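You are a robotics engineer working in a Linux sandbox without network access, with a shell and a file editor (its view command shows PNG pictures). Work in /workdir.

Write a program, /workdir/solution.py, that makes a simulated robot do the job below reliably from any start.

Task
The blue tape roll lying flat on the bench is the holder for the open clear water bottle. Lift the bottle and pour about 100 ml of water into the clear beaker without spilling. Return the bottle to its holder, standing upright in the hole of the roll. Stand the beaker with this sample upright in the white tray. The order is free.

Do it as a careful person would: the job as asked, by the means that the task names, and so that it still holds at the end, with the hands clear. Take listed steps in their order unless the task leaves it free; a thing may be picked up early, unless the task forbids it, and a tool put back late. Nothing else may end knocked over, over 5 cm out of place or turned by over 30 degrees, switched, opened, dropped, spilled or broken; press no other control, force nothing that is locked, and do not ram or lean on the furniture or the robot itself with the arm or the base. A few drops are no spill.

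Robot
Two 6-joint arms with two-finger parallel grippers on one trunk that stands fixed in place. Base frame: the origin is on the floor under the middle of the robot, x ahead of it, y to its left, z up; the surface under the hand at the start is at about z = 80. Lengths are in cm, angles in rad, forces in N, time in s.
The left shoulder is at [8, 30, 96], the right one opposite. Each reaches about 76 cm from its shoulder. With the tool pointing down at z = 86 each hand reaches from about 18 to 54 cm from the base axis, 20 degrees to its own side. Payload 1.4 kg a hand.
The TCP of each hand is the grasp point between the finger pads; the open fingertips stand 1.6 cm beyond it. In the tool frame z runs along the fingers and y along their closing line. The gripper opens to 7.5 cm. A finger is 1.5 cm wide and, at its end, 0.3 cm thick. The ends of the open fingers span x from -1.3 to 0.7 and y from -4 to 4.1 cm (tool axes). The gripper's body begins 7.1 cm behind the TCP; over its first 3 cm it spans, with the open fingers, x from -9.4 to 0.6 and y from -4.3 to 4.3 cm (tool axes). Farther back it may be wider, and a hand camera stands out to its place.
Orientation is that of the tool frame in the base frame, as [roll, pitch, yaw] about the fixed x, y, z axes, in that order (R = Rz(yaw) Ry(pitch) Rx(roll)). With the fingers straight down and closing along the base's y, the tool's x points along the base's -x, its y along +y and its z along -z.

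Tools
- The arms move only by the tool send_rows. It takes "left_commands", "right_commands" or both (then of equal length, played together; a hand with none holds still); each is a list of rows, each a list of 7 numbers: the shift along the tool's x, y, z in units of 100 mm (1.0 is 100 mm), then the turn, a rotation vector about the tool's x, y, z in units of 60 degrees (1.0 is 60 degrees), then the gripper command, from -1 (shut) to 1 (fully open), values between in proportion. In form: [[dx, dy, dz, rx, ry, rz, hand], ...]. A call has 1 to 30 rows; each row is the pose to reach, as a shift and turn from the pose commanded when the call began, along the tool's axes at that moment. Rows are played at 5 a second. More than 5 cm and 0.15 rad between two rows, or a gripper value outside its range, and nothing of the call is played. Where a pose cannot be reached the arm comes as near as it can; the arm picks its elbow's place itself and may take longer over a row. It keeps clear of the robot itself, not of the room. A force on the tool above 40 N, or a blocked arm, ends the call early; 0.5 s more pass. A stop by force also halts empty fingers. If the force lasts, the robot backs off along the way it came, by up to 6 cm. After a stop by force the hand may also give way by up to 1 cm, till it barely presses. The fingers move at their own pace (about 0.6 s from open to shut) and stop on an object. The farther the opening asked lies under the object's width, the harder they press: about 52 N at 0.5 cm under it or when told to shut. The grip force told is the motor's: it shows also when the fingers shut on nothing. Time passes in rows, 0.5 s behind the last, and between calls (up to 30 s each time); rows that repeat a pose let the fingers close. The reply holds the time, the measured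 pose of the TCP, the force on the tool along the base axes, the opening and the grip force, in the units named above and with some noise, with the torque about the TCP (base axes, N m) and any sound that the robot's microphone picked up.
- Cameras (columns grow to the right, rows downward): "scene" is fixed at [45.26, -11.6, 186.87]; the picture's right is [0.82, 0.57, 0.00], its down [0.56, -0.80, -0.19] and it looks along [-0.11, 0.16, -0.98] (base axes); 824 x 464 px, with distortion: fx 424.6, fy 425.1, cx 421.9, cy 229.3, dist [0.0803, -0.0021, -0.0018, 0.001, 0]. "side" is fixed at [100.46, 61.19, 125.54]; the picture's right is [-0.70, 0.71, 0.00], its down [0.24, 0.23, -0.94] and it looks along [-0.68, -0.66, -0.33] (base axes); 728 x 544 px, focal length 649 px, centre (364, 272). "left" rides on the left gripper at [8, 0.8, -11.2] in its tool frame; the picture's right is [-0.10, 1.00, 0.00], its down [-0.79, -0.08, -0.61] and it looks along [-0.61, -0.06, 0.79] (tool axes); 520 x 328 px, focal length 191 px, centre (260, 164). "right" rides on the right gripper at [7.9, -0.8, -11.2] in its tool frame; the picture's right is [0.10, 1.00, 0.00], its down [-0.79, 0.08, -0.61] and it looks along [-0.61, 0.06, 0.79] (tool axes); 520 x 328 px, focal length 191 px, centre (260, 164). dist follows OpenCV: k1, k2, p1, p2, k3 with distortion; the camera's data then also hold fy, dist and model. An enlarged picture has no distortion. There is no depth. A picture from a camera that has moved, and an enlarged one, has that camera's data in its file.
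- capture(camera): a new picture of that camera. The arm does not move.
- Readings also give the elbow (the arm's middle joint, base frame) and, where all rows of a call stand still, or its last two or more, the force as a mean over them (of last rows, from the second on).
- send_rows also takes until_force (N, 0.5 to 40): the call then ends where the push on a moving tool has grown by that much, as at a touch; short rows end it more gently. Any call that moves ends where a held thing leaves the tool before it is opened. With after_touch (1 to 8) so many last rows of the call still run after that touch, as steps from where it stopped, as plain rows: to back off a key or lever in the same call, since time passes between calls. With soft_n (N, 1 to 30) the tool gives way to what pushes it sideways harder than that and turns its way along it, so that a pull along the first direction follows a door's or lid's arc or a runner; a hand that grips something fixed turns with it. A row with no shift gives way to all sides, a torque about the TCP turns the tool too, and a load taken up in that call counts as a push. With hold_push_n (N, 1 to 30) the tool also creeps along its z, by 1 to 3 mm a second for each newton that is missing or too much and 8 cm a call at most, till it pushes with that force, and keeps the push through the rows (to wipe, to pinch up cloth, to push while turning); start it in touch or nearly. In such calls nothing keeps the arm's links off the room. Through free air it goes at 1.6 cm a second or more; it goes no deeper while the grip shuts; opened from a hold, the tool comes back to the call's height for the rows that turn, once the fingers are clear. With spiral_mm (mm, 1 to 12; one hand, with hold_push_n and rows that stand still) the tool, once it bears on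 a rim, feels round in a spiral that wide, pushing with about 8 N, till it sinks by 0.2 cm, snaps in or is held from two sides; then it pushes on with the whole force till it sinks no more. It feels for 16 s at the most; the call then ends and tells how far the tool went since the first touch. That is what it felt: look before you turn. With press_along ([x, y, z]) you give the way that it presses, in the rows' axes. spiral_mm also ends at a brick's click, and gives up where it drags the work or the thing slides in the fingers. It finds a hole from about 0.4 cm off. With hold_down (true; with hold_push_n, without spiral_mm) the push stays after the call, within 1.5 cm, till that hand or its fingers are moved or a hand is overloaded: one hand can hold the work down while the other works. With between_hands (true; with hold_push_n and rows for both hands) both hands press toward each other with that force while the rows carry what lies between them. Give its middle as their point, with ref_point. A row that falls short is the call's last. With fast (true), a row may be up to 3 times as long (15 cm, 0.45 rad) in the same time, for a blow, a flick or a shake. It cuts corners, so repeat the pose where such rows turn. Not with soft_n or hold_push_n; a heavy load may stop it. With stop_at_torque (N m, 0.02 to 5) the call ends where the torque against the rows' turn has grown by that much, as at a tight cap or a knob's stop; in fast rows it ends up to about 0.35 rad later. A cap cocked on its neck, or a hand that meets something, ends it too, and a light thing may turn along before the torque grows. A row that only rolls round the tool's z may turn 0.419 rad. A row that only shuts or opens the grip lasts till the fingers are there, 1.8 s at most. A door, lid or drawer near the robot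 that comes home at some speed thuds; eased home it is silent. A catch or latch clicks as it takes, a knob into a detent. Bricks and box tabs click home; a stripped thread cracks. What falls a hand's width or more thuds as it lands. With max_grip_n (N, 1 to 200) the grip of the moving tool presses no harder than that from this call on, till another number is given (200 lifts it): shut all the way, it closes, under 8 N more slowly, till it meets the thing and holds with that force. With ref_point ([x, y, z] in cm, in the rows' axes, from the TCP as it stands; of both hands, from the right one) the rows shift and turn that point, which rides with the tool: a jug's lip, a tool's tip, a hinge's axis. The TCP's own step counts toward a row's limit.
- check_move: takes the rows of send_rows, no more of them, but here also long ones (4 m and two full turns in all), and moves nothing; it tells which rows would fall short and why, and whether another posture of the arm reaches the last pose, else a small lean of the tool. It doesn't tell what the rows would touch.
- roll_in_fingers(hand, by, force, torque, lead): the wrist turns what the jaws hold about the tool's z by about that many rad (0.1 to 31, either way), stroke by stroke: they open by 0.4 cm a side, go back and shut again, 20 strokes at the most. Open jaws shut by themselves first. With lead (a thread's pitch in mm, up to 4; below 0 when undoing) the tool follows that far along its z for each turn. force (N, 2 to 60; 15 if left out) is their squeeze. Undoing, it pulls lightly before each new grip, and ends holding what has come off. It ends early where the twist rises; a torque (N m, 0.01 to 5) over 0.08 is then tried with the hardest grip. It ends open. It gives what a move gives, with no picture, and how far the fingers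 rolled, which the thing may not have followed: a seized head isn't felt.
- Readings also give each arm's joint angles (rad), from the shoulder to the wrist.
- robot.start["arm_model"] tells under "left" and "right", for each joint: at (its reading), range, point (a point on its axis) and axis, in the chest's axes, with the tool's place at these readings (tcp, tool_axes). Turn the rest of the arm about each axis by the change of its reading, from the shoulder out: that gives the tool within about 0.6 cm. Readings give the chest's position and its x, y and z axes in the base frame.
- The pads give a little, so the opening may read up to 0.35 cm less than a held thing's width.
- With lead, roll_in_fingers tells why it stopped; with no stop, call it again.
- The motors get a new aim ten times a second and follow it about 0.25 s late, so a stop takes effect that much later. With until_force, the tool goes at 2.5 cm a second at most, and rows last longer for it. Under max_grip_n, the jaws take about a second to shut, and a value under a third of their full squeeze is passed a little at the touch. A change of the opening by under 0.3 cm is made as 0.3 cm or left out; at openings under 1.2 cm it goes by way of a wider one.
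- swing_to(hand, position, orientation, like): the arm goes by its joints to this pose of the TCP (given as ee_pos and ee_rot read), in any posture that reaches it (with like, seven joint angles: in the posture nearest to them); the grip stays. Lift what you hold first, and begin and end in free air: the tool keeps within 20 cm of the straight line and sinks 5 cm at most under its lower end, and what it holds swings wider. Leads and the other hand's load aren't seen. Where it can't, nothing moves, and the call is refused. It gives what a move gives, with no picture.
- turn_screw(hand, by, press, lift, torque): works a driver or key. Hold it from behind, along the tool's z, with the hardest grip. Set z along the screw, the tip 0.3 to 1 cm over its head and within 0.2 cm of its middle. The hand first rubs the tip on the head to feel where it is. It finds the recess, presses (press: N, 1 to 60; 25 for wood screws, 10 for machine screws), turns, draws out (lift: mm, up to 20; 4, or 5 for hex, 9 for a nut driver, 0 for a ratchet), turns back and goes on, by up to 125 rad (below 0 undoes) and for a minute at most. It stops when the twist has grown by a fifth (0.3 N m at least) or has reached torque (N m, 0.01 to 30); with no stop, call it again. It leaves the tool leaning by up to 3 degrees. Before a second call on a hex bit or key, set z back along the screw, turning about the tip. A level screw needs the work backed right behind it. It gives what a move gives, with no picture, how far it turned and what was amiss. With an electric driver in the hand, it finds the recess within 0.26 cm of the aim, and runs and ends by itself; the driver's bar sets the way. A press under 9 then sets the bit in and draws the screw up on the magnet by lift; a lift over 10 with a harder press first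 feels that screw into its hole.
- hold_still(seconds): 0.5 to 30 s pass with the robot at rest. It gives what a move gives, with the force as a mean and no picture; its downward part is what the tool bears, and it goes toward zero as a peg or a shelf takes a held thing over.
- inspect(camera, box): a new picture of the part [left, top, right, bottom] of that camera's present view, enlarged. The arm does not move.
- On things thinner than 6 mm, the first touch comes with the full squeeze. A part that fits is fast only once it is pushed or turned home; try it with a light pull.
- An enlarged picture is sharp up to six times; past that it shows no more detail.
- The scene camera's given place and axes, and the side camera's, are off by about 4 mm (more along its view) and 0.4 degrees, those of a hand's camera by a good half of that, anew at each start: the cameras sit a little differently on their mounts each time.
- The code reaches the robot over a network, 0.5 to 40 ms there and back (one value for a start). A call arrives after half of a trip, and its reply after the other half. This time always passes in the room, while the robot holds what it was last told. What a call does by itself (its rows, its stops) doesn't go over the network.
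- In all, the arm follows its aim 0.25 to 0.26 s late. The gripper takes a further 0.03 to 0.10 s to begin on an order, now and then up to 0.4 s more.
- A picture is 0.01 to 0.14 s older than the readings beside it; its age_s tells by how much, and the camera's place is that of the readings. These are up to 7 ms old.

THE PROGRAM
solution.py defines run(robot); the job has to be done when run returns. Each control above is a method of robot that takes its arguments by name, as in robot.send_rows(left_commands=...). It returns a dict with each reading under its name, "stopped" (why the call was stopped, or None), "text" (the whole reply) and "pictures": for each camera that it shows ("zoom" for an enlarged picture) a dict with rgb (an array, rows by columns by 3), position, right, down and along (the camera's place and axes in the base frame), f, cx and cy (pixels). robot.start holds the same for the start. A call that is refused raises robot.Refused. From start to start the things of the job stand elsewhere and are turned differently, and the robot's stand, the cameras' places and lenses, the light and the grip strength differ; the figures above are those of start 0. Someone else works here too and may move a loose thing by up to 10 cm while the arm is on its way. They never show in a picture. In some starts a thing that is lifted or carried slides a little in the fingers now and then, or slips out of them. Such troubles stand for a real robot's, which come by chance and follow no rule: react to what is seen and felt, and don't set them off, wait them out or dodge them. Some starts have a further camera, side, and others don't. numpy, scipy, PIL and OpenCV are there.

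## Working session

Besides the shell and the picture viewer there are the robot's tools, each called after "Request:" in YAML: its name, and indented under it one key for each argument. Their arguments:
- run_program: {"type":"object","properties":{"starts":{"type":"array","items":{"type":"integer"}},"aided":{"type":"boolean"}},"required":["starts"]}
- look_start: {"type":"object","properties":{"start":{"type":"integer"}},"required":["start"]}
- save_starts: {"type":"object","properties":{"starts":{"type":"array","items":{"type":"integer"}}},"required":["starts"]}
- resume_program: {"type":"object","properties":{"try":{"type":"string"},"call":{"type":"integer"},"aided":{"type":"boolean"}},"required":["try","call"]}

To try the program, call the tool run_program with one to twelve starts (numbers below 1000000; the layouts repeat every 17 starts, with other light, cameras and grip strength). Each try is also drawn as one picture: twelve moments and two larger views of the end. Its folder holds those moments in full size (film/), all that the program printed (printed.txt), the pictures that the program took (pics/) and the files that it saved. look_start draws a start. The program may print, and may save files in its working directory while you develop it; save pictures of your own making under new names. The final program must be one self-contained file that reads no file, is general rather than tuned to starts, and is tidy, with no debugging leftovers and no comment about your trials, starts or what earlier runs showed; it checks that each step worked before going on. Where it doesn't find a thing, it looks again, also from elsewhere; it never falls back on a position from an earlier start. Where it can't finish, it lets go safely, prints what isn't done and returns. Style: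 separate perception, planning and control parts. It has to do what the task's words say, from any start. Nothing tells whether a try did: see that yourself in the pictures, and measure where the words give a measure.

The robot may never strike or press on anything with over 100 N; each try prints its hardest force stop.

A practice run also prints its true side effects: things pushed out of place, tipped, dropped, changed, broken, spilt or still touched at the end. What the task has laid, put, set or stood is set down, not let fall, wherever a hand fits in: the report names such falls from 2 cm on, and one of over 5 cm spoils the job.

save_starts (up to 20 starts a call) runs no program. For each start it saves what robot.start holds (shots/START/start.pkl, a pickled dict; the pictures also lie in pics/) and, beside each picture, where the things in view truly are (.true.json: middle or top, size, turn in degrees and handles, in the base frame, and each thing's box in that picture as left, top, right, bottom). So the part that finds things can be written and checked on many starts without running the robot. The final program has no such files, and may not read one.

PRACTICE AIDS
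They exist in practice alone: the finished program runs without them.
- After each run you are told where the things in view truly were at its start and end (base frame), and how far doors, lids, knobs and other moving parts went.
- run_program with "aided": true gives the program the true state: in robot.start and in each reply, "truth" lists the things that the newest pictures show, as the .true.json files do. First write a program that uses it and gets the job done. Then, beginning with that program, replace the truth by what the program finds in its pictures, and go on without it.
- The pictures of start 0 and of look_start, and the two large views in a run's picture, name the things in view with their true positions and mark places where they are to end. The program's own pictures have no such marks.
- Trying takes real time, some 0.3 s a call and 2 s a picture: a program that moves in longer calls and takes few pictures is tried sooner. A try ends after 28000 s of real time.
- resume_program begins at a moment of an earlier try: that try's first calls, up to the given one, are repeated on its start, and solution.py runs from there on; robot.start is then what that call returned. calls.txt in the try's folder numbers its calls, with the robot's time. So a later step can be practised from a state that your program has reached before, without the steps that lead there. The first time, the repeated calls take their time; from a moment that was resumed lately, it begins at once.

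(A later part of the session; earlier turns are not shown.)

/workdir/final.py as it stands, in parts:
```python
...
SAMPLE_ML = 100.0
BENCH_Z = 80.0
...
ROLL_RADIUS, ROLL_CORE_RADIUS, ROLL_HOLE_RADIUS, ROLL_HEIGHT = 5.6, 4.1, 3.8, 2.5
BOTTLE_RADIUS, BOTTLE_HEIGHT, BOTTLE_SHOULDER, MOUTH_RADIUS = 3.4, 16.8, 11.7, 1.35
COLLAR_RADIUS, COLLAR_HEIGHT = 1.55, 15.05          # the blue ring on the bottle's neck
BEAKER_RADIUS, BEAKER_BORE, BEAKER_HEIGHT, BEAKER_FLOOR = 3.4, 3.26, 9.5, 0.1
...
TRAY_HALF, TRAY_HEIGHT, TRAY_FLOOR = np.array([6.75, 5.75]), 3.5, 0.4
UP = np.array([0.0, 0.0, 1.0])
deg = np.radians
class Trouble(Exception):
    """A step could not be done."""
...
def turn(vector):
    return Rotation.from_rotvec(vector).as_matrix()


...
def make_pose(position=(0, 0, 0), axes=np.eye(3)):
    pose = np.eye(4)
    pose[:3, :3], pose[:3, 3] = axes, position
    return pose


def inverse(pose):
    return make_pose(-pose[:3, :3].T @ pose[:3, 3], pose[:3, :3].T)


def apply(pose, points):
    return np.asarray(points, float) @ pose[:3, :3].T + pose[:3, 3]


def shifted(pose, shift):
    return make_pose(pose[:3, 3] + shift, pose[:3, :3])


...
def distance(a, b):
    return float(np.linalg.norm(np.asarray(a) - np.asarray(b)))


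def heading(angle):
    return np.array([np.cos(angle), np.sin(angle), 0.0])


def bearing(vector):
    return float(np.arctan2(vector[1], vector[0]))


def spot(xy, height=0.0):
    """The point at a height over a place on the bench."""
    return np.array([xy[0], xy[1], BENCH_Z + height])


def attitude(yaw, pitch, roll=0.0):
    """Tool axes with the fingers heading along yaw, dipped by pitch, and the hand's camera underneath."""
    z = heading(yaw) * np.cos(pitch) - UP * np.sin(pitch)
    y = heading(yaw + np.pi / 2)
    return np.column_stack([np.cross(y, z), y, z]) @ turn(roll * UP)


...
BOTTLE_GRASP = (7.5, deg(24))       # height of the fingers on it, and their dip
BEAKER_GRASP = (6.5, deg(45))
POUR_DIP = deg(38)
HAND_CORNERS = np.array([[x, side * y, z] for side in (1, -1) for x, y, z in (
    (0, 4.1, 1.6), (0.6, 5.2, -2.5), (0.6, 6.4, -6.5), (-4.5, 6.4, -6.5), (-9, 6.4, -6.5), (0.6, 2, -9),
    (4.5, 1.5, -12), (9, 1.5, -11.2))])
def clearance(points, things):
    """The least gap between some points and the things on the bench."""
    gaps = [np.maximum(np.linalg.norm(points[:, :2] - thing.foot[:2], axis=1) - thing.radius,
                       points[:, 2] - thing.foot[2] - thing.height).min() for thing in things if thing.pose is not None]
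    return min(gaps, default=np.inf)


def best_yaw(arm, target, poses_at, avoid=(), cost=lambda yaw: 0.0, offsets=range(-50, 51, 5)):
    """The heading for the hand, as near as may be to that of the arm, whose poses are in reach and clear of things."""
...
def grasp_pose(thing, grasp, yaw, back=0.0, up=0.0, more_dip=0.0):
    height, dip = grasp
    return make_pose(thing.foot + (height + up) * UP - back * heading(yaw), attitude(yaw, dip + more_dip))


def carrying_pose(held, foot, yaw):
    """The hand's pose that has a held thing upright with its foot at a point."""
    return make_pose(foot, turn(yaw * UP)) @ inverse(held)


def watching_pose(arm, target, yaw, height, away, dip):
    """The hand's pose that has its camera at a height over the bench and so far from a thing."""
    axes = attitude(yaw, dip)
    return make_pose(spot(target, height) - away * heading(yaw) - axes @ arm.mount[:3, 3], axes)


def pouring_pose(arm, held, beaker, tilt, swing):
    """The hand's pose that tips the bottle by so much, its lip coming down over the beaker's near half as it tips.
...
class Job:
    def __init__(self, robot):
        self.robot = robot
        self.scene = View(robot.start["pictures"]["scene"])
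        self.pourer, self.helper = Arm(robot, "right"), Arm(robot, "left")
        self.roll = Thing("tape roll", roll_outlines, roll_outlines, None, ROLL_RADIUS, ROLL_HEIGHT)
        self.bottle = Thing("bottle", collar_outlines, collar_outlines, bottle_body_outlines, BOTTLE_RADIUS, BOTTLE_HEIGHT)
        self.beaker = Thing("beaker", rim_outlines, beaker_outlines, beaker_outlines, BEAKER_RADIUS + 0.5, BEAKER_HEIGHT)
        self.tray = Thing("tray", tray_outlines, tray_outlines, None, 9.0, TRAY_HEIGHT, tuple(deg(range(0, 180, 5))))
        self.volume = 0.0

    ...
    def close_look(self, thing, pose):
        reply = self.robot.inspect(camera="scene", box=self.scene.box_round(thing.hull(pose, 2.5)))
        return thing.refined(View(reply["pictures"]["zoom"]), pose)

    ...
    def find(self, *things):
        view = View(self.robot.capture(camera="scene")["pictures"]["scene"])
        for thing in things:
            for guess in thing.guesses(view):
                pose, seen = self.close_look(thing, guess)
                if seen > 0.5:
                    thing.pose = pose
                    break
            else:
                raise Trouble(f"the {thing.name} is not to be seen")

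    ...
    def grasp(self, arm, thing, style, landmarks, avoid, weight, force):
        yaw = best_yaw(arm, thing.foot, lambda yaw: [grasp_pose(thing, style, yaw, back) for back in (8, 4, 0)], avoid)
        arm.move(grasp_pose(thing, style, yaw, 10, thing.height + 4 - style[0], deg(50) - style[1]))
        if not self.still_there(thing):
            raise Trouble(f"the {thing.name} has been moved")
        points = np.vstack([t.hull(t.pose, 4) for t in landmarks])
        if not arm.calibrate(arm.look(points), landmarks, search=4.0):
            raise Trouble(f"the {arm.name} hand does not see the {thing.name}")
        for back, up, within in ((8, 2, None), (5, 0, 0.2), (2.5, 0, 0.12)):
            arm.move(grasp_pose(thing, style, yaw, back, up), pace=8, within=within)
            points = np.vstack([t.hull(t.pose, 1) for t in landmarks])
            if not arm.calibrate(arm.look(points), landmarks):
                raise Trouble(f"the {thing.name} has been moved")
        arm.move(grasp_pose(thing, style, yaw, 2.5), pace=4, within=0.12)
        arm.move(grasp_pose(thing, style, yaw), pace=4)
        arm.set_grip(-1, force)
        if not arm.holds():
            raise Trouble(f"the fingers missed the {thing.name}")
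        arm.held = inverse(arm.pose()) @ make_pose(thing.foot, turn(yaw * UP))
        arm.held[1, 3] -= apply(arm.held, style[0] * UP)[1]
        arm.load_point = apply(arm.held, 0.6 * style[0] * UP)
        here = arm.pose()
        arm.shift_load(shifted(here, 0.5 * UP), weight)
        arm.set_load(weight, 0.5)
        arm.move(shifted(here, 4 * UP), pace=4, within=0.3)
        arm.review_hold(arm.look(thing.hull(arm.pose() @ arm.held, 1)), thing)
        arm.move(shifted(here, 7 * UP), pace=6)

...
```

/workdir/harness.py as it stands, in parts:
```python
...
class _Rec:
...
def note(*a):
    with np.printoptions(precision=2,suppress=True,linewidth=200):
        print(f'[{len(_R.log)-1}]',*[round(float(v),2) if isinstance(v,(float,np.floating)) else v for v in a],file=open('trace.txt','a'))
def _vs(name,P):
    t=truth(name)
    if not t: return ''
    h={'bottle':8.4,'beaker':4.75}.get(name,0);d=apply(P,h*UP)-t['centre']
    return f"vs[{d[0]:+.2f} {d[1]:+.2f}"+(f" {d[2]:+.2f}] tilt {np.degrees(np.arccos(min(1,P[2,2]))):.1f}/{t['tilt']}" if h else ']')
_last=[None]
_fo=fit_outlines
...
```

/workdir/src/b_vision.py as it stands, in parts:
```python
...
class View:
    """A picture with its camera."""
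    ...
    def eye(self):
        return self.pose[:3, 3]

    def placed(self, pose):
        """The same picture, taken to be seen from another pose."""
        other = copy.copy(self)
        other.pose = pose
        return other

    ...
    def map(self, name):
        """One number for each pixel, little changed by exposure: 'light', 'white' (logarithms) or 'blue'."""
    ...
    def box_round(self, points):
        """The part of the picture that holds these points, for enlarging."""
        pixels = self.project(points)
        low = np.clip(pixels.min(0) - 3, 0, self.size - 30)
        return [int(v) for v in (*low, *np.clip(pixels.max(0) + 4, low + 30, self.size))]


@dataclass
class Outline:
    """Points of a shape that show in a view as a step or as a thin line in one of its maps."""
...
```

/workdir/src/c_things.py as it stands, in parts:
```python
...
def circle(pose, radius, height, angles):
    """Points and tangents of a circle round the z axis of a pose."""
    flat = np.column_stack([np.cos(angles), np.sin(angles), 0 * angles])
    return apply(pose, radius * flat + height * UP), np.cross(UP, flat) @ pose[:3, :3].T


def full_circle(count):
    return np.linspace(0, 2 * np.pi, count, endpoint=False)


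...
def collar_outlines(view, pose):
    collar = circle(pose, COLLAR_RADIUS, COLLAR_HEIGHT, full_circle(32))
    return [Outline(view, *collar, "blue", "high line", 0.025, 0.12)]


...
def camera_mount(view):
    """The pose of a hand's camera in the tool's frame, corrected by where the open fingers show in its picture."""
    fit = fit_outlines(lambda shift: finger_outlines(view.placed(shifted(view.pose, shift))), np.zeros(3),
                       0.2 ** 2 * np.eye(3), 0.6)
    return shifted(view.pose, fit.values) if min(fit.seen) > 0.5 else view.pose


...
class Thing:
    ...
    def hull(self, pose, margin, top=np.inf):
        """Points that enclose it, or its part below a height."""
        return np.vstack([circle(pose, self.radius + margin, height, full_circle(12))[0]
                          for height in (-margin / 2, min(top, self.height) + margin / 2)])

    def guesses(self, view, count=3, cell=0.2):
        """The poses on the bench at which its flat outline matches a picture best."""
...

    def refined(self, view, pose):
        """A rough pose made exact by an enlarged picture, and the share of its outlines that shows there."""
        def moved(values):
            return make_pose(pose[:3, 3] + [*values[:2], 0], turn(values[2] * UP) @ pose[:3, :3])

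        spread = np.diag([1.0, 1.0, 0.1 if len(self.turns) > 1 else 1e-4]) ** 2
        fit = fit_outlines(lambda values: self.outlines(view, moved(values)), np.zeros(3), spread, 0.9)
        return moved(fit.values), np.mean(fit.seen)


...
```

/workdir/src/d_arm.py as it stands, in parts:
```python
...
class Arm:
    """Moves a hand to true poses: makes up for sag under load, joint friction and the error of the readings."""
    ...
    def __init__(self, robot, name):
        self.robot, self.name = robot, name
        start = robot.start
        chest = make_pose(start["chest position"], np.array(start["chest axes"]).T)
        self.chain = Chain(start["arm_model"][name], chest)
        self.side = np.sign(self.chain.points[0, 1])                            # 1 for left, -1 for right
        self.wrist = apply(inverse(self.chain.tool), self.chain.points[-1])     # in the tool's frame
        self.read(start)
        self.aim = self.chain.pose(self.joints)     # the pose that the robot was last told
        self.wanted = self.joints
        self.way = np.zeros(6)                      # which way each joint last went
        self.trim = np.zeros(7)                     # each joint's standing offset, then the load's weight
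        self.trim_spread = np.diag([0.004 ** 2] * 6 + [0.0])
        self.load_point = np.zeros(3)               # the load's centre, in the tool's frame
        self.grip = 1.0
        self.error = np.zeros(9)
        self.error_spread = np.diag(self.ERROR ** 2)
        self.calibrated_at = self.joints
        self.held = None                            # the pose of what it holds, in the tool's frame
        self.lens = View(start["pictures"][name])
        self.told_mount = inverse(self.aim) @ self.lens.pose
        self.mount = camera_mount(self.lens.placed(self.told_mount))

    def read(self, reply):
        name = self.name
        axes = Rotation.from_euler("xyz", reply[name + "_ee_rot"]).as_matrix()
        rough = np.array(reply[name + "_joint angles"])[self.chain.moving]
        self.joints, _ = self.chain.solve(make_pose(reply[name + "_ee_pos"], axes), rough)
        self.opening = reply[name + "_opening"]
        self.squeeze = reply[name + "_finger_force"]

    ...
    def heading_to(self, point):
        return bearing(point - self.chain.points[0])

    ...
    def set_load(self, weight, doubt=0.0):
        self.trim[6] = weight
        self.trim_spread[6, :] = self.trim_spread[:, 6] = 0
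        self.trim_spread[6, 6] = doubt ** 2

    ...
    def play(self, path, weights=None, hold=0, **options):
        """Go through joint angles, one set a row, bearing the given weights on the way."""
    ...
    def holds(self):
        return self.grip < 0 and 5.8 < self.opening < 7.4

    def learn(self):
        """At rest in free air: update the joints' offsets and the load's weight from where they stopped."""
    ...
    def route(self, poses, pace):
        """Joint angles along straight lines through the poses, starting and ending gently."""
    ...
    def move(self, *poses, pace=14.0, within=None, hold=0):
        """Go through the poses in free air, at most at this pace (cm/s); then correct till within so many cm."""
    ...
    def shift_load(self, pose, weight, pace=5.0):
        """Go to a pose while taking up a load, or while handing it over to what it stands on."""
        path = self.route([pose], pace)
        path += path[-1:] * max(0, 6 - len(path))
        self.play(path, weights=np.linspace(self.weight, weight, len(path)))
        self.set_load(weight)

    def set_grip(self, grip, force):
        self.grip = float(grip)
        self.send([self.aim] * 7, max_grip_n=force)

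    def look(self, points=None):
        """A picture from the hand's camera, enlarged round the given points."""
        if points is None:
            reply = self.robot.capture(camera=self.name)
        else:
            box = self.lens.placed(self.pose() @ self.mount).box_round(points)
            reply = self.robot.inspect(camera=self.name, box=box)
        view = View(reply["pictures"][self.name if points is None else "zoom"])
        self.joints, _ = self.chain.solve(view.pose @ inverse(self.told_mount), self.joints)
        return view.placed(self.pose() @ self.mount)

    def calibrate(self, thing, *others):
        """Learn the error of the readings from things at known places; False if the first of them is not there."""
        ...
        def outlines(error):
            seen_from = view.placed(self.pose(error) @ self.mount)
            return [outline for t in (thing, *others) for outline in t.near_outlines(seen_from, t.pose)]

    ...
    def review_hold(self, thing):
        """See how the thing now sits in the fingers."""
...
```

View /workdir/start0/pics/000_side.png

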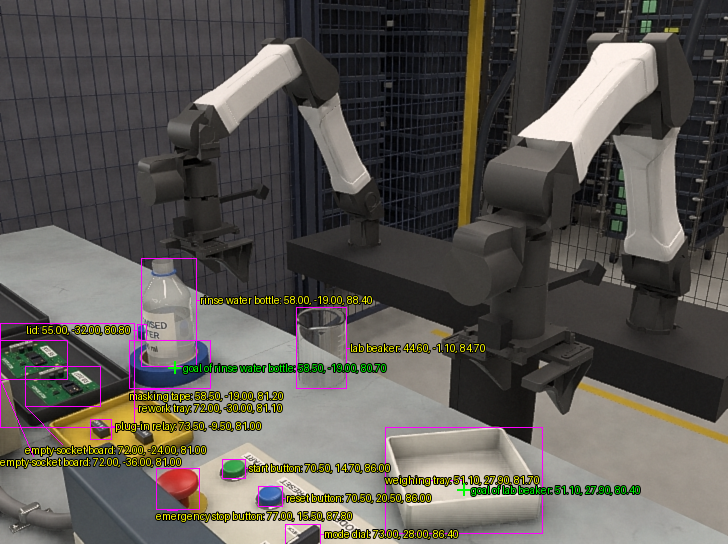

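View /workdir/start0/pics/000_scene.png

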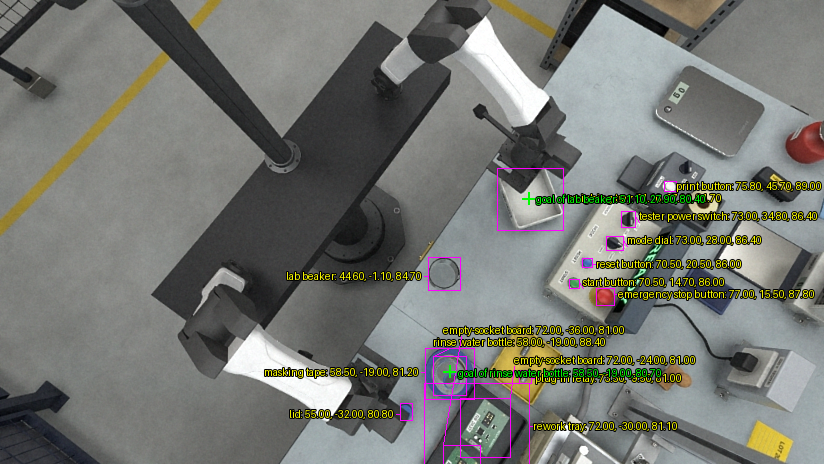

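```bash
cd /workdir && python3 - <<'EOF'
import re
def sub(path, old, new):
    s=open(path).read(); assert s.count(old)==1,(path,old,s.count(old)); open(path,'w').write(s.replace(old,new))

sub('src/b_vision.py','''@dataclass
class Outline:''','''class Camera:
    """Takes the pictures of one of the robot's cameras."""

    def __init__(self, robot, name):
        self.robot, self.name = robot, name
        self.lens = View(robot.start["pictures"][name])

    def look(self, points=None, pose=None):
        """A new picture; with points, enlarged round them as they show from this pose or from the camera's first."""
        if points is None:
            return View(self.robot.capture(camera=self.name)["pictures"][self.name])
        box = (self.lens if pose is None else self.lens.placed(pose)).box_round(points)
        return View(self.robot.inspect(camera=self.name, box=box)["pictures"]["zoom"])


@dataclass
class Outline:''')

sub('src/c_things.py','''    def refined(self, view, pose):
        """A rough pose made exact by an enlarged picture, and the share of its outlines that shows there."""
        def moved(values):
            return make_pose(pose[:3, 3] + [*values[:2], 0], turn(values[2] * UP) @ pose[:3, :3])

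        spread = np.diag([1.0, 1.0, 0.1 if len(self.turns) > 1 else 1e-4]) ** 2
        fit = fit_outlines(lambda values: self.outlines(view, moved(values)), np.zeros(3), spread, 0.9)
        return moved(fit.values), np.mean(fit.seen)
''','''    def close_look(self, camera, pose):
        """A rough pose made exact by an enlarged picture, and the share of its outlines that shows there."""
        def moved(values):
            return make_pose(pose[:3, 3] + [*values[:2], 0], turn(values[2] * UP) @ pose[:3, :3])

        view = camera.look(self.hull(pose, 2.5))
        spread = np.diag([1.0, 1.0, 0.1 if len(self.turns) > 1 else 1e-4]) ** 2
        fit = fit_outlines(lambda values: self.outlines(view, moved(values)), np.zeros(3), spread, 0.9)
        return moved(fit.values), np.mean(fit.seen)

    def search(self, camera, view):
        """Its pose, wherever it is in a picture of this camera, or None."""
        for guess in self.guesses(view):
            pose, seen = self.close_look(camera, guess)
            if seen > 0.6:
                return pose
        return None
''')

sub('src/d_arm.py','''        self.lens = View(start["pictures"][name])
        self.told_mount = inverse(self.aim) @ self.lens.pose
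        self.mount = camera_mount(self.lens.placed(self.told_mount))
''','''        self.camera = Camera(robot, name)
        self.told_mount = inverse(self.aim) @ self.camera.lens.pose
        self.mount = camera_mount(self.camera.lens.placed(self.told_mount))
''')
sub('src/d_arm.py','''        if points is None:
            reply = self.robot.capture(camera=self.name)
        else:
            box = self.lens.placed(self.pose() @ self.mount).box_round(points)
            reply = self.robot.inspect(camera=self.name, box=box)
        view = View(reply["pictures"][self.name if points is None else "zoom"])
''','''        view = self.camera.look(points, self.pose() @ self.mount)
''')

sub('src/e_plan.py','''POUR_DIP = deg(38)
''','''POUR_DIP = deg(38)
WATCH_STATIONS = ((30, 18, deg(75)), (18, 24, deg(55)))     # the camera's height and distance, the fingers' dip
''')
s=open('src/e_plan.py').read()
s=s.replace('''def watching_pose(''','''def leaving_poses(arm, swing):
    """The way for an empty hand out from between things, up, and aside, with the arm swung outward by so much."""
    here = arm.pose()
    back = -here[:3, 2] * [1, 1, 0]
    rest = make_pose(spot(arm.chain.points[0] + 22.4 * heading(arm.side * swing), 21), attitude(arm.side * swing, deg(60)))
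    if here[2, 3] > BENCH_Z + 19:
        return [rest]
    out = here[:3, 3] + 9 * back + 3 * UP
    above = make_pose(spot(out, 20), attitude(arm.heading_to(out), np.clip(np.arcsin(-here[2, 2]), deg(45), deg(75))))
    return [shifted(here, 4 * back + 0.7 * UP), make_pose(out, here[:3, :3]), above, rest]


def carrying_aside_poses(arm, swing):
    """The way for a loaded hand up and aside, with the load upright."""
    load = arm.pose() @ arm.held
    aside = spot(arm.chain.points[0] + 34 * heading(arm.side * swing), 11.5)
    return [carrying_pose(arm.held, spot(load[:3, 3], 11.5), bearing(load[:3, 0])),
            carrying_pose(arm.held, aside, arm.side * swing)]


def free_place(thing, others):
    """The place nearest to where a held thing stood that is clear of the others."""
    places = [thing.foot] + [thing.foot + away * heading(angle) for away in (6, 12) for angle in deg([90, -90, 180])]
    return max(places, key=lambda place: min(clearance(place[None], others), thing.radius + 1))


def watching_pose(''')
open('src/e_plan.py','w').write(s)
EOF
cat > src/f_job.py <<'EOF'


# ======================================================================================================
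# Control: the job
# ======================================================================================================

ATTEMPTS = 10
ML_A_DEGREE = 15.0      # what runs out of the bottle as it is tipped further
WATER_WEIGHT = 0.0098   # N a ml


class Job:
    """The right hand pours while the left one's camera watches the level; then the left hand moves the beaker."""

    def __init__(self, robot):
        self.robot = robot
        self.scene = Camera(robot, "scene")
        self.pourer, self.helper = Arm(robot, "right"), Arm(robot, "left")
        self.roll = Thing("tape roll", roll_outlines, roll_outlines, None, ROLL_RADIUS, ROLL_HEIGHT)
        self.bottle = Thing("bottle", collar_outlines, standing_bottle_outlines, held_bottle_outlines,
                            BOTTLE_RADIUS, BOTTLE_HEIGHT)
        self.beaker = Thing("beaker", rim_outlines, beaker_outlines, beaker_outlines, BEAKER_RADIUS + 0.5, BEAKER_HEIGHT)
        self.tray = Thing("tray", tray_outlines, tray_outlines, None, 9.0, TRAY_HEIGHT, tuple(deg(range(0, 180, 5))))
        self.loads = {self.pourer: self.bottle, self.helper: self.beaker}
        self.volume = 0.0       # in the beaker
        self.sampled = False

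    # ---- where things are ----

    def standing_things(self):
        held = [thing for arm, thing in self.loads.items() if arm.held is not None]
        return [thing for thing in (self.roll, self.bottle, self.beaker, self.tray) if thing not in held]

    def survey(self, from_hands):
        """Find all that is not in a hand."""
        view = self.scene.look()
        for thing in self.standing_things():
            thing.pose = thing.search(self.scene, view)
        for thing in self.standing_things():
            if thing.pose is None and from_hands:
                thing.pose = self.search_from_hands(thing)

    def search_from_hands(self, thing):
        for arm in (arm for arm in self.loads if arm.held is None):
            for across in (25, 0):
                middle = spot((50, arm.side * across))
                arm.move(watching_pose(arm, middle, arm.heading_to(middle), 34, 16, deg(75)))
                for known in self.standing_things():
                    if known.pose is not None and distance(known.foot, middle) < 22:
                        arm.calibrate(known)
                pose = thing.search(arm, arm.look())
                if pose is not None:
                    self.stand_by(arm)
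                    return pose
            self.stand_by(arm)
        return None

    def need(self, *things):
        for thing in things:
            if thing.pose is None:
                raise Trouble(f"the {thing.name} is not to be seen")

    def confirm(self, thing):
        """Make sure, as far as the camera above can see, that a thing has not been moved."""
        pose, seen = thing.close_look(self.scene, thing.pose)
        if seen < 0.45:
            pose = thing.search(self.scene, self.scene.look())
        if pose is not None and distance(pose[:3, 3], thing.foot) > 0.5:
            raise Trouble(f"the {thing.name} has been moved")

    def sight(self, arm, thing, *others):
        """Set the hand right by what its own camera sees of a thing."""
        if not arm.calibrate(thing, *others):
            raise Trouble(f"the {arm.name} hand does not see the {thing.name} where it stood")

    def bottle_in_roll(self):
        if self.pourer.held is not None or self.bottle.pose is None or self.roll.pose is None:
            return False
        return distance(self.bottle.foot, self.roll.foot) < 0.9

    def beaker_in_tray(self):
        if self.helper.held is not None or self.beaker.pose is None or self.tray.pose is None:
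            return False
        return bool(np.all(abs(apply(inverse(self.tray.pose), self.beaker.foot)[:2]) < TRAY_HALF - BEAKER_RADIUS - 0.5))

    def not_done(self):
        steps = (("the sample is not poured", self.sampled), ("the bottle is not in its roll", self.bottle_in_roll()),
                 ("the beaker is not in the tray", self.beaker_in_tray()))
        return [words for words, done in steps if not done]

    # ---- moves that both hands make ----

    def stand_by(self, arm, swing=0.45):
        """Take the arm out of the way of the things and of the camera above."""
        if arm.held is not None:
            arm.move(*carrying_aside_poses(arm, swing), pace=10)
            return
        if arm.grip < 1:
            arm.release()
        arm.move(*leaving_poses(arm, swing), pace=10)

    def take(self, arm, style, landmarks, weight, force):
        """Grasp the arm's thing from the side and lift it."""
        thing = self.loads[arm]
        avoid = [other for other in self.standing_things() if other not in landmarks]
        yaw = best_yaw(arm, thing.foot, lambda yaw: [grasp_pose(thing, style, yaw, back) for back in (8, 4, 0)], avoid)
        above = grasp_pose(thing, style, yaw, 10, thing.height + 4 - style[0], deg(50) - style[1])
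        arm.move(above)
        self.confirm(thing)
        self.sight(arm, *landmarks)
        for back, up, within in ((8, 2, None), (5, 0, 0.2), (2.5, 0, 0.12)):
            arm.move(grasp_pose(thing, style, yaw, back, up), pace=8, within=within)
            self.confirm(thing)
            self.sight(arm, *landmarks)
        arm.move(grasp_pose(thing, style, yaw, 2.5), pace=4, within=0.12)
        arm.move(grasp_pose(thing, style, yaw), pace=4)
        arm.set_grip(-1, force)
        if not arm.holds():
            raise Trouble(f"the fingers missed the {thing.name}")
        here = arm.pose()
        arm.held = inverse(here) @ make_pose(thing.foot, turn(yaw * UP))
        arm.held[1, 3] -= apply(arm.held, style[0] * UP)[1]
        arm.load_point = apply(arm.held, 0.6 * style[0] * UP)
        arm.shift_load(shifted(here, 0.5 * UP), weight)
        arm.set_load(weight, 0.5)
        arm.move(shifted(here, 4 * UP), pace=4, within=0.3)
        arm.review_hold(thing)
        arm.move(shifted(here, 7 * UP), pace=6)

    def set_down(self, arm, foot, yaw):
        """Lower the load till the surface bears it, and let go if it stands at the right height."""
        arm.play(arm.route([carrying_pose(arm.held, foot + 0.8 * UP, yaw)], pace=3))
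        weight = arm.weight
        for depth in (0.3, 1.0, 1.7):
            arm.shift_load(carrying_pose(arm.held, foot - depth * UP, yaw), 0.0)
            height = (arm.pose() @ arm.held)[2, 3] - foot[2]
            if height > -depth - 0.1:
                break
        if height > 1.4:
            arm.shift_load(carrying_pose(arm.held, foot + (height + 1) * UP, yaw), weight)
            raise Trouble(f"the {self.loads[arm].name} met something on its way down")
        arm.release()

    # ---- pouring ----

    def watch_beaker(self):
        """Bring the left hand's camera to where it sees the beaker's walls."""
        arm, beaker = self.helper, self.beaker

        def stations(yaw):
            return [watching_pose(arm, beaker.foot, yaw, *station) for station in WATCH_STATIONS]

        def hidden(yaw):
            sight_line = beaker.foot - np.linspace(3.5, 7, 4)[:, None] * heading(yaw)
            return 10 * max(0.0, -clearance(sight_line, [self.tray]))

        for station in stations(best_yaw(arm, beaker.foot, stations, cost=hidden, offsets=range(-40, 16, 5))):
            arm.move(station, within=0.3)
            self.confirm(beaker)
            self.sight(arm, beaker)
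        self.sight(arm, beaker)

    def watch_pour(self, most):
        """Note the water in the beaker, which is at most so much; tell how far the bottle's neck is off its place."""
        bottle = self.pourer.pose() @ self.pourer.held
        neck = circle(bottle, 3.0, COLLAR_HEIGHT, full_circle(8))[0]
        view = self.helper.look(np.vstack([self.beaker.hull(self.beaker.pose, 0.5), neck]))
        volume, plain = water_seen(view, self.beaker.pose)
        if plain > 0.35 and volume < most:
            self.pourer.set_load(self.pourer.weight - (volume - self.volume) * WATER_WEIGHT)
            self.volume = volume
        fit = fit_widely(lambda shift: collar_outlines(view, shifted(bottle, shift)), np.zeros(3), 0.6 ** 2 * np.eye(3), 2.5)
        return fit.values if fit.seen[0] > 0.4 else None

    def pour(self):
        arm, foot = self.pourer, self.beaker.foot
        radial = arm.heading_to(foot)
        swing = best_yaw(arm, foot, lambda yaw: [pouring_pose(arm, arm.held, foot, deg(t), yaw - radial) for t in (50, 94)],
                         offsets=range(-30, 31, 5)) - radial
        off = np.zeros(3)

        def pose(tilt):
            return shifted(pouring_pose(arm, arm.held, foot, deg(tilt), swing), -off)

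        arm.move(*map(pose, (8, 20, 32, 44, 56)), pace=10, within=0.3)
        tilt, step = 56, 0
        while tilt < 96:
            self.confirm(self.beaker)
            seen_off = self.watch_pour(self.volume + 25 + 1.5 * step * ML_A_DEGREE)
            off = off if seen_off is None else seen_off
            if self.volume > SAMPLE_ML - 5:
                break
            step = 6 if tilt < 66 else np.clip(0.7 * (SAMPLE_ML - self.volume) / ML_A_DEGREE, 0.3, 2.2)
            tilt += step
            arm.move(pose(tilt), pace=6, hold=10 * (tilt > 66))
        arm.move(*map(pose, (tilt - 10, 62)), pace=12, hold=10)
        self.watch_pour(np.inf)
        self.sampled = self.volume > 0.85 * SAMPLE_ML
        arm.move(*map(pose, (56, 44, 32, 20, 8)), pace=10)
        self.helper.look(self.beaker.hull(self.beaker.pose, 0.3))

    # ---- putting away ----

    def take_bottle(self):
        if self.pourer.held is None:
            self.need(self.bottle)
            landmarks = [self.roll, self.bottle] if self.bottle_in_roll() else [self.bottle]
            self.take(self.pourer, BOTTLE_GRASP, landmarks, 2.7 - self.volume * WATER_WEIGHT, 40)

    def return_bottle(self):
        arm, roll = self.pourer, self.roll
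        yaw = best_yaw(arm, roll.foot, lambda yaw: [carrying_pose(arm.held, roll.foot, yaw)], [self.beaker])
        arm.move(carrying_pose(arm.held, roll.foot + 7 * UP, yaw), pace=10)
        for height in (4.5, 3.4):
            arm.move(carrying_pose(arm.held, roll.foot + height * UP, yaw), pace=5, within=0.12)
            self.sight(arm, roll)
            arm.review_hold(self.bottle)
        arm.move(carrying_pose(arm.held, roll.foot + 3.2 * UP, yaw), pace=4, within=0.1)
        self.set_down(arm, roll.foot, yaw)

    def stand_beaker(self):
        arm, tray = self.helper, self.tray
        floor = tray.foot + TRAY_FLOOR * UP
        yaw = best_yaw(arm, floor, lambda yaw: [carrying_pose(arm.held, floor + up * UP, yaw) for up in (6, 0)])
        arm.move(carrying_pose(arm.held, floor + 6 * UP, yaw), pace=8, within=0.3)
        self.confirm(tray)
        self.sight(arm, tray)
        arm.review_hold(self.beaker)
        arm.move(carrying_pose(arm.held, floor + 2.5 * UP, yaw), pace=5, within=0.2)
        self.set_down(arm, floor, yaw)

    # ---- the whole ----

    def work(self):
        """Do the steps that are left."""
        if not self.sampled:
            self.need(self.beaker, self.roll)
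            self.watch_beaker()
            self.take_bottle()
            self.pour()
        if not self.bottle_in_roll():
            self.need(self.roll)
            self.take_bottle()
            self.return_bottle()
            self.stand_by(self.pourer)
        if self.sampled and not self.beaker_in_tray():
            self.need(self.beaker, self.tray)
            if self.helper.held is None:
                self.take(self.helper, BEAKER_GRASP, [self.beaker], 1.0 + self.volume * WATER_WEIGHT, 25)
            self.stand_beaker()

    def put_away(self, arm):
        """Stand what the hand still holds on a free part of the bench, and withdraw."""
        if arm.held is not None:
            place = free_place(self.loads[arm], self.standing_things())
            arm.move(*(carrying_pose(arm.held, place + up * UP, arm.heading_to(place)) for up in (11.5, 2.5)), pace=8)
            self.set_down(arm, place, arm.heading_to(place))
        self.stand_by(arm)

    def tried(self, step, *arguments):
        try:
            step(*arguments)
        except (Trouble, self.robot.Refused) as trouble:
            print("Trouble:", trouble)

    def do(self):
        """Look at what is left to do and do it, till a look shows all done. Returns what is not."""
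        for attempt in range(ATTEMPTS + 1):
            for arm in self.loads:
                self.tried(self.stand_by, arm, 0.9 if attempt % 3 == 2 else 0.45)
            self.tried(self.survey, attempt >= 2)
            if attempt == ATTEMPTS or not self.not_done():
                break
            self.tried(self.work)
        left = self.not_done()
        for arm in self.loads if left else ():
            self.tried(self.put_away, arm)
        return left


def run(robot):
    job = Job(robot)
    left = job.do()
    print(f"Not done: {'; '.join(left)}." if left else f"Done, with {job.volume:.0f} ml in the beaker.")
EOF
python3 - <<'EOF'
def sub(path, old, new):
    s=open(path).read(); assert s.count(old)==1,(path,old,s.count(old)); open(path,'w').write(s.replace(old,new))
sub('/workdir/src/d_arm.py','''    def look(self, points=None):''','''    def release(self):
        self.held = None
        self.set_load(0.0)
        self.set_grip(1, 30)
        self.learn()
        self.wanted = self.joints

    def look(self, points=None):''')
sub('/workdir/src/c_things.py','''@dataclass
class Thing:''','''@dataclass(eq=False)
class Thing:''')
s=open('/workdir/harness.py').read()
i=s.index('_last=[None]')
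s=s[:i]+'''_last=[None];_view=[None]
_fo=fit_outlines
def fit_outlines(*a,**k):
    _last[0]=_fo(*a,**k);return _last[0]
_fw=fit_widely
def fit_widely(*a,**k):
    _last[0]=_fw(*a,**k);_last.append(a[3]);return _last[0]
def _wrap(cls,name,after):
    if not hasattr(cls,name): return
    f=getattr(cls,name)
    def g(s,*a,**k):
        r=f(s,*a,**k);after(s,r,*a,**k);return r
    setattr(cls,name,g)
def _before(cls,name,fn):
    f=getattr(cls,name)
    def g(s,*a,**k):
        fn(s,*a,**k);return f(s,*a,**k)
    setattr(cls,name,g)
def _keep(tag,view,**k): _X.append(dict(tag=tag,call=len(_R.log)-1,pose=view.pose,**k))
def _time(): return [l[2]['time'] for l in _R.log if 'time' in l[2]][-1]
_wrap(Arm,'look',lambda s,r,*a:_view.__setitem__(0,r))
_wrap(Thing,'close_look',lambda s,r,c,p:note(c.name,s.name,r[0][:2,3],r[1],_vs(s.name,r[0])))
def _cal(s,r,*things):
    view=_view[0]
    note('cal',s.name,things[0].name,r,np.array(_last[0].seen),'reach',_last[-1],np.degrees(s.error[:6]),s.pose()[:3,3]-s.pose(np.zeros(9))[:3,3],'d',(s.pose()@s.mount)[:3,3]-view.eye)
    _keep('cal',view,after=s.pose()@s.mount,things={t.name:t.pose for t in things},ok=r,hand=s.pose(),held=s.held)
_wrap(Arm,'calibrate',_cal)
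_before(Arm,'review_hold',lambda s,t:setattr(s,'_held0',s.held))
def _rev(s,r,thing):
    f=_last[0];note('hold',thing.name,np.array(f.seen),f.values[:3],np.degrees(f.values[3:]),'W',s.weight,'open',s.opening,_vs(thing.name,s.pose()@s.held))
    _keep('hold',_view[0],name=thing.name,thing=s.pose()@s.held,before=s.pose()@s._held0,hand=s.pose())
_wrap(Arm,'review_hold',_rev)
_ws=water_seen;_w=[None]
def water_seen(view,beaker,*a,**k):
    r=_ws(view,beaker,*a,**k);P=_J.pourer.pose()@_J.pourer.held if _J.pourer.held is not None else np.eye(4)
    _keep('water',view,beaker=beaker,bottle=P);_w[0]=r;return r
_wrap(Job,'watch_pour',lambda s,r,*a:note('pour t',_time(),r,np.array(_w[0]),s.volume,'W',s.pourer.weight,_vs('bottle',s.pourer.pose()@s.pourer.held)))
def _rel(s):
    if s.held is not None: note('release',s.name,(s.pose()@s.held)[:3,3],'open',s.opening,'t',_time())
_before(Arm,'release',_rel)
_wrap(Arm,'set_grip',lambda s,r,g,f:note('grip',s.name,g,s.opening,s.squeeze))
_before(Job,'work',lambda s:note('WORK',s.not_done(),'t',_time()))
_ti=Trouble.__init__
Trouble.__init__=lambda s,*a:(note('TROUBLE',*a),_ti(s,*a))[1]
_wrap(Job,'__init__',lambda s,r,robot:globals().__setitem__('_J',s))
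_run=run
def run(robot):
    global _R
    _R=_Rec(robot)
    try: _run(_R)
    finally: _pk.dump(_R.log,open('log.pkl','wb'));_pk.dump(_X,open('views.pkl','wb'))
'''
open('/workdir/harness.py','w').write(s)
EOF
sed -i 's/^ATTEMPTS = 10/ATTEMPTS = 3/' src/f_job.py; ./mk.sh; python3 -m pyflakes final.py 2>/dev/null
```

```text
1099 final.py
```

Request:
run_program:
  starts: [1,2]
  aided: true

```text
start 1: the program ran to its end; ended at 230 s after 156 calls; force stops 0; side effects: none; picture: runs/012_start1/film.png
truly, at the start (base frame, cm): rinse water bottle middle [58.0, -19.0, 88.4], turned 90.0 degrees; lab beaker middle [44.9, 0.1, 84.7], turned 67.0 degrees; masking tape middle [58.5, -19.0, 81.2], turned 90.0 degrees; weighing tray top [52.4, 28.9, 80.4], turned 69.0 degrees; weighing tray middle [52.4, 28.9, 81.7], turned 69.0 degrees; lid middle [55.0, -32.0, 80.8], turned 90.0 degrees; reset button middle [70.5, 20.5, 86.0], slid to -0.0 (shut 0.0, open 0.4); mode dial middle [73.0, 28.0, 86.4], turned to 0.0 degrees (shut 0.0, open 120.0); rework tray middle [72.0, -30.0, 81.1], turned 90.0 degrees; tester power switch middle [73.0, 34.8, 86.4], turned to 60.0 degrees (shut 0.0, open 60.0); empty-socket board middle [72.0, -24.0, 81.0], turned 90.0 degrees; empty-socket board middle [72.0, -36.0, 81.0], turned 88.0 degrees; start button middle [70.5, 14.7, 86.0], slid to -0.0 (shut 0.0, open 0.4); print button middle [75.8, 45.7, 89.0], slid to -0.0 (shut 0.0, open 0.4); emergency stop button middle [77.0, 15.5, 87.8], slid to 0.0 (shut 0.0, open 0.8); plug-in relay middle [73.5, -9.5, 81.0], turned 90.0 degrees
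truly, at the end (base frame, cm): rinse water bottle middle [58.5, -7.0, 88.4], turned 102.0 degrees; lab beaker middle [41.3, -5.3, 84.7], turned 52.0 degrees; masking tape middle [58.5, -19.0, 81.2], turned 90.0 degrees; weighing tray top [52.4, 28.9, 80.4], turned 69.0 degrees; weighing tray middle [52.4, 28.9, 81.7], turned 69.0 degrees; lid middle [55.0, -32.0, 80.8], turned 90.0 degrees
truly, parts that move: reset button slides from 0 (shut) to 4 (open) mm: -0 at the start, -0 to -0 on the way, -0 at the end; mode dial turns from 0 (shut) to 120 (open) degrees: 0 at the start, 0 to 0 on the way, 0 at the end; tester power switch turns from 0 (shut) to 60 (open) degrees: 60 at the start, 60 to 60 on the way, 60 at the end; start button slides from 0 (shut) to 4 (open) mm: -0 at the start, -0 to -0 on the way, -0 at the end; print button slides from 0 (shut) to 4 (open) mm: -0 at the start, -0 to -0 on the way, -0 at the end; emergency stop button slides from 0 (shut) to 8 (open) mm: 0 at the start, 0 to 0 on the way, 0 at the end; printer switch turns from 0 (shut) to 60 (open) degrees: 60 at the start, 60 to 60 on the way, 60 at the end
Trouble: the beaker has been moved
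Trouble: the beaker has been moved
Trouble: the beaker has been moved
Not done: the sample is not poured; the bottle is not in its roll; the beaker is not in the tray.

start 2: the program ran to its end; ended at 169 s after 126 calls; force stops 0; side effects: water bottle is still touched; picture: runs/012_start2/film.png
truly, at the start (base frame, cm): rinse water bottle middle [48.0, -24.0, 88.4], turned 90.0 degrees; lab beaker middle [43.6, -2.8, 84.7], turned 55.0 degrees; masking tape middle [48.5, -24.0, 81.2], turned 90.0 degrees; weighing tray top [43.7, 24.7, 80.4], turned -128.0 degrees; weighing tray middle [43.7, 24.7, 81.7], turned -128.0 degrees; lid middle [45.0, -37.0, 80.8], turned 90.0 degrees; tester power switch middle [63.0, 29.8, 86.4], turned to 60.0 degrees (shut 0.0, open 60.0); mode dial middle [63.0, 23.0, 86.4], turned to 0.0 degrees (shut 0.0, open 120.0); reset button middle [60.5, 15.5, 86.0], slid to -0.0 (shut 0.0, open 0.4); print button middle [65.8, 40.7, 89.0], slid to -0.0 (shut 0.0, open 0.4); start button middle [60.5, 9.7, 86.0], slid to -0.0 (shut 0.0, open 0.4); printer switch middle [66.6, 46.5, 89.5], turned to 60.0 degrees (shut 0.0, open 60.0); empty-socket board middle [62.0, -29.0, 81.0], turned 90.0 degrees; rework tray middle [62.0, -35.0, 81.1], turned 90.0 degrees; emergency stop button middle [67.0, 10.5, 87.8], slid to 0.0 (shut 0.0, open 0.8); empty-socket board middle [62.0, -41.0, 81.0], turned 88.0 degrees
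truly, at the end (base frame, cm): rinse water bottle middle [47.7, -12.3, 90.0], turned 105.0 degrees; lab beaker middle [39.6, -6.9, 84.7], turned 57.0 degrees; masking tape middle [48.3, -24.1, 81.2], turned 90.0 degrees; weighing tray top [43.7, 24.7, 80.4], turned -128.0 degrees; plug-in relay middle [60.5, -9.5, 81.0], turned 90.0 degrees; relay tray middle [62.0, -12.0, 80.9], turned 90.0 degrees; plug-in relay middle [63.5, -14.5, 81.0], turned 90.0 degrees; empty-socket board middle [62.0, -29.0, 81.0], turned 90.0 degrees; start button middle [60.5, 9.7, 86.0], slid to -0.0 (shut 0.0, open 0.4); lid middle [45.0, -37.0, 80.8], turned 90.0 degrees; rework tray middle [62.0, -35.0, 81.1], turned 90.0 degrees; emergency stop button middle [67.0, 10.5, 87.8], slid to 0.0 (shut 0.0, open 0.8); reset button middle [60.5, 15.5, 86.0], slid to -0.0 (shut 0.0, open 0.4); weighing tray middle [43.7, 24.7, 81.7], turned -128.0 degrees; empty-socket board middle [62.0, -41.0, 81.0], turned 88.0 degrees; mode dial middle [63.0, 23.0, 86.4], turned to 0.0 degrees (shut 0.0, open 120.0)
truly, parts that move: tester power switch turns from 0 (shut) to 60 (open) degrees: 60 at the start, 60 to 60 on the way, 60 at the end; mode dial turns from 0 (shut) to 120 (open) degrees: 0 at the start, 0 to 0 on the way, 0 at the end; reset button slides from 0 (shut) to 4 (open) mm: -0 at the start, -0 to -0 on the way, -0 at the end; print button slides from 0 (shut) to 4 (open) mm: -0 at the start, -0 to -0 on the way, -0 at the end; start button slides from 0 (shut) to 4 (open) mm: -0 at the start, -0 to -0 on the way, -0 at the end; printer switch turns from 0 (shut) to 60 (open) degrees: 60 at the start, 60 to 60 on the way, 60 at the end; emergency stop button slides from 0 (shut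) to 8 (open) mm: 0 at the start, 0 to 0 on the way, 0 at the end; bench scale tare button slides from 0 (shut) to 2 (open) mm: -0 at the start, -0 to -0 on the way, -0 at the end
Trouble: the beaker has been moved
Trouble: the beaker has been moved
Trouble: the beaker has been moved
Trouble: the bottle met something on its way down
Not done: the sample is not poured; the bottle is not in its roll; the beaker is not in the tray.
```

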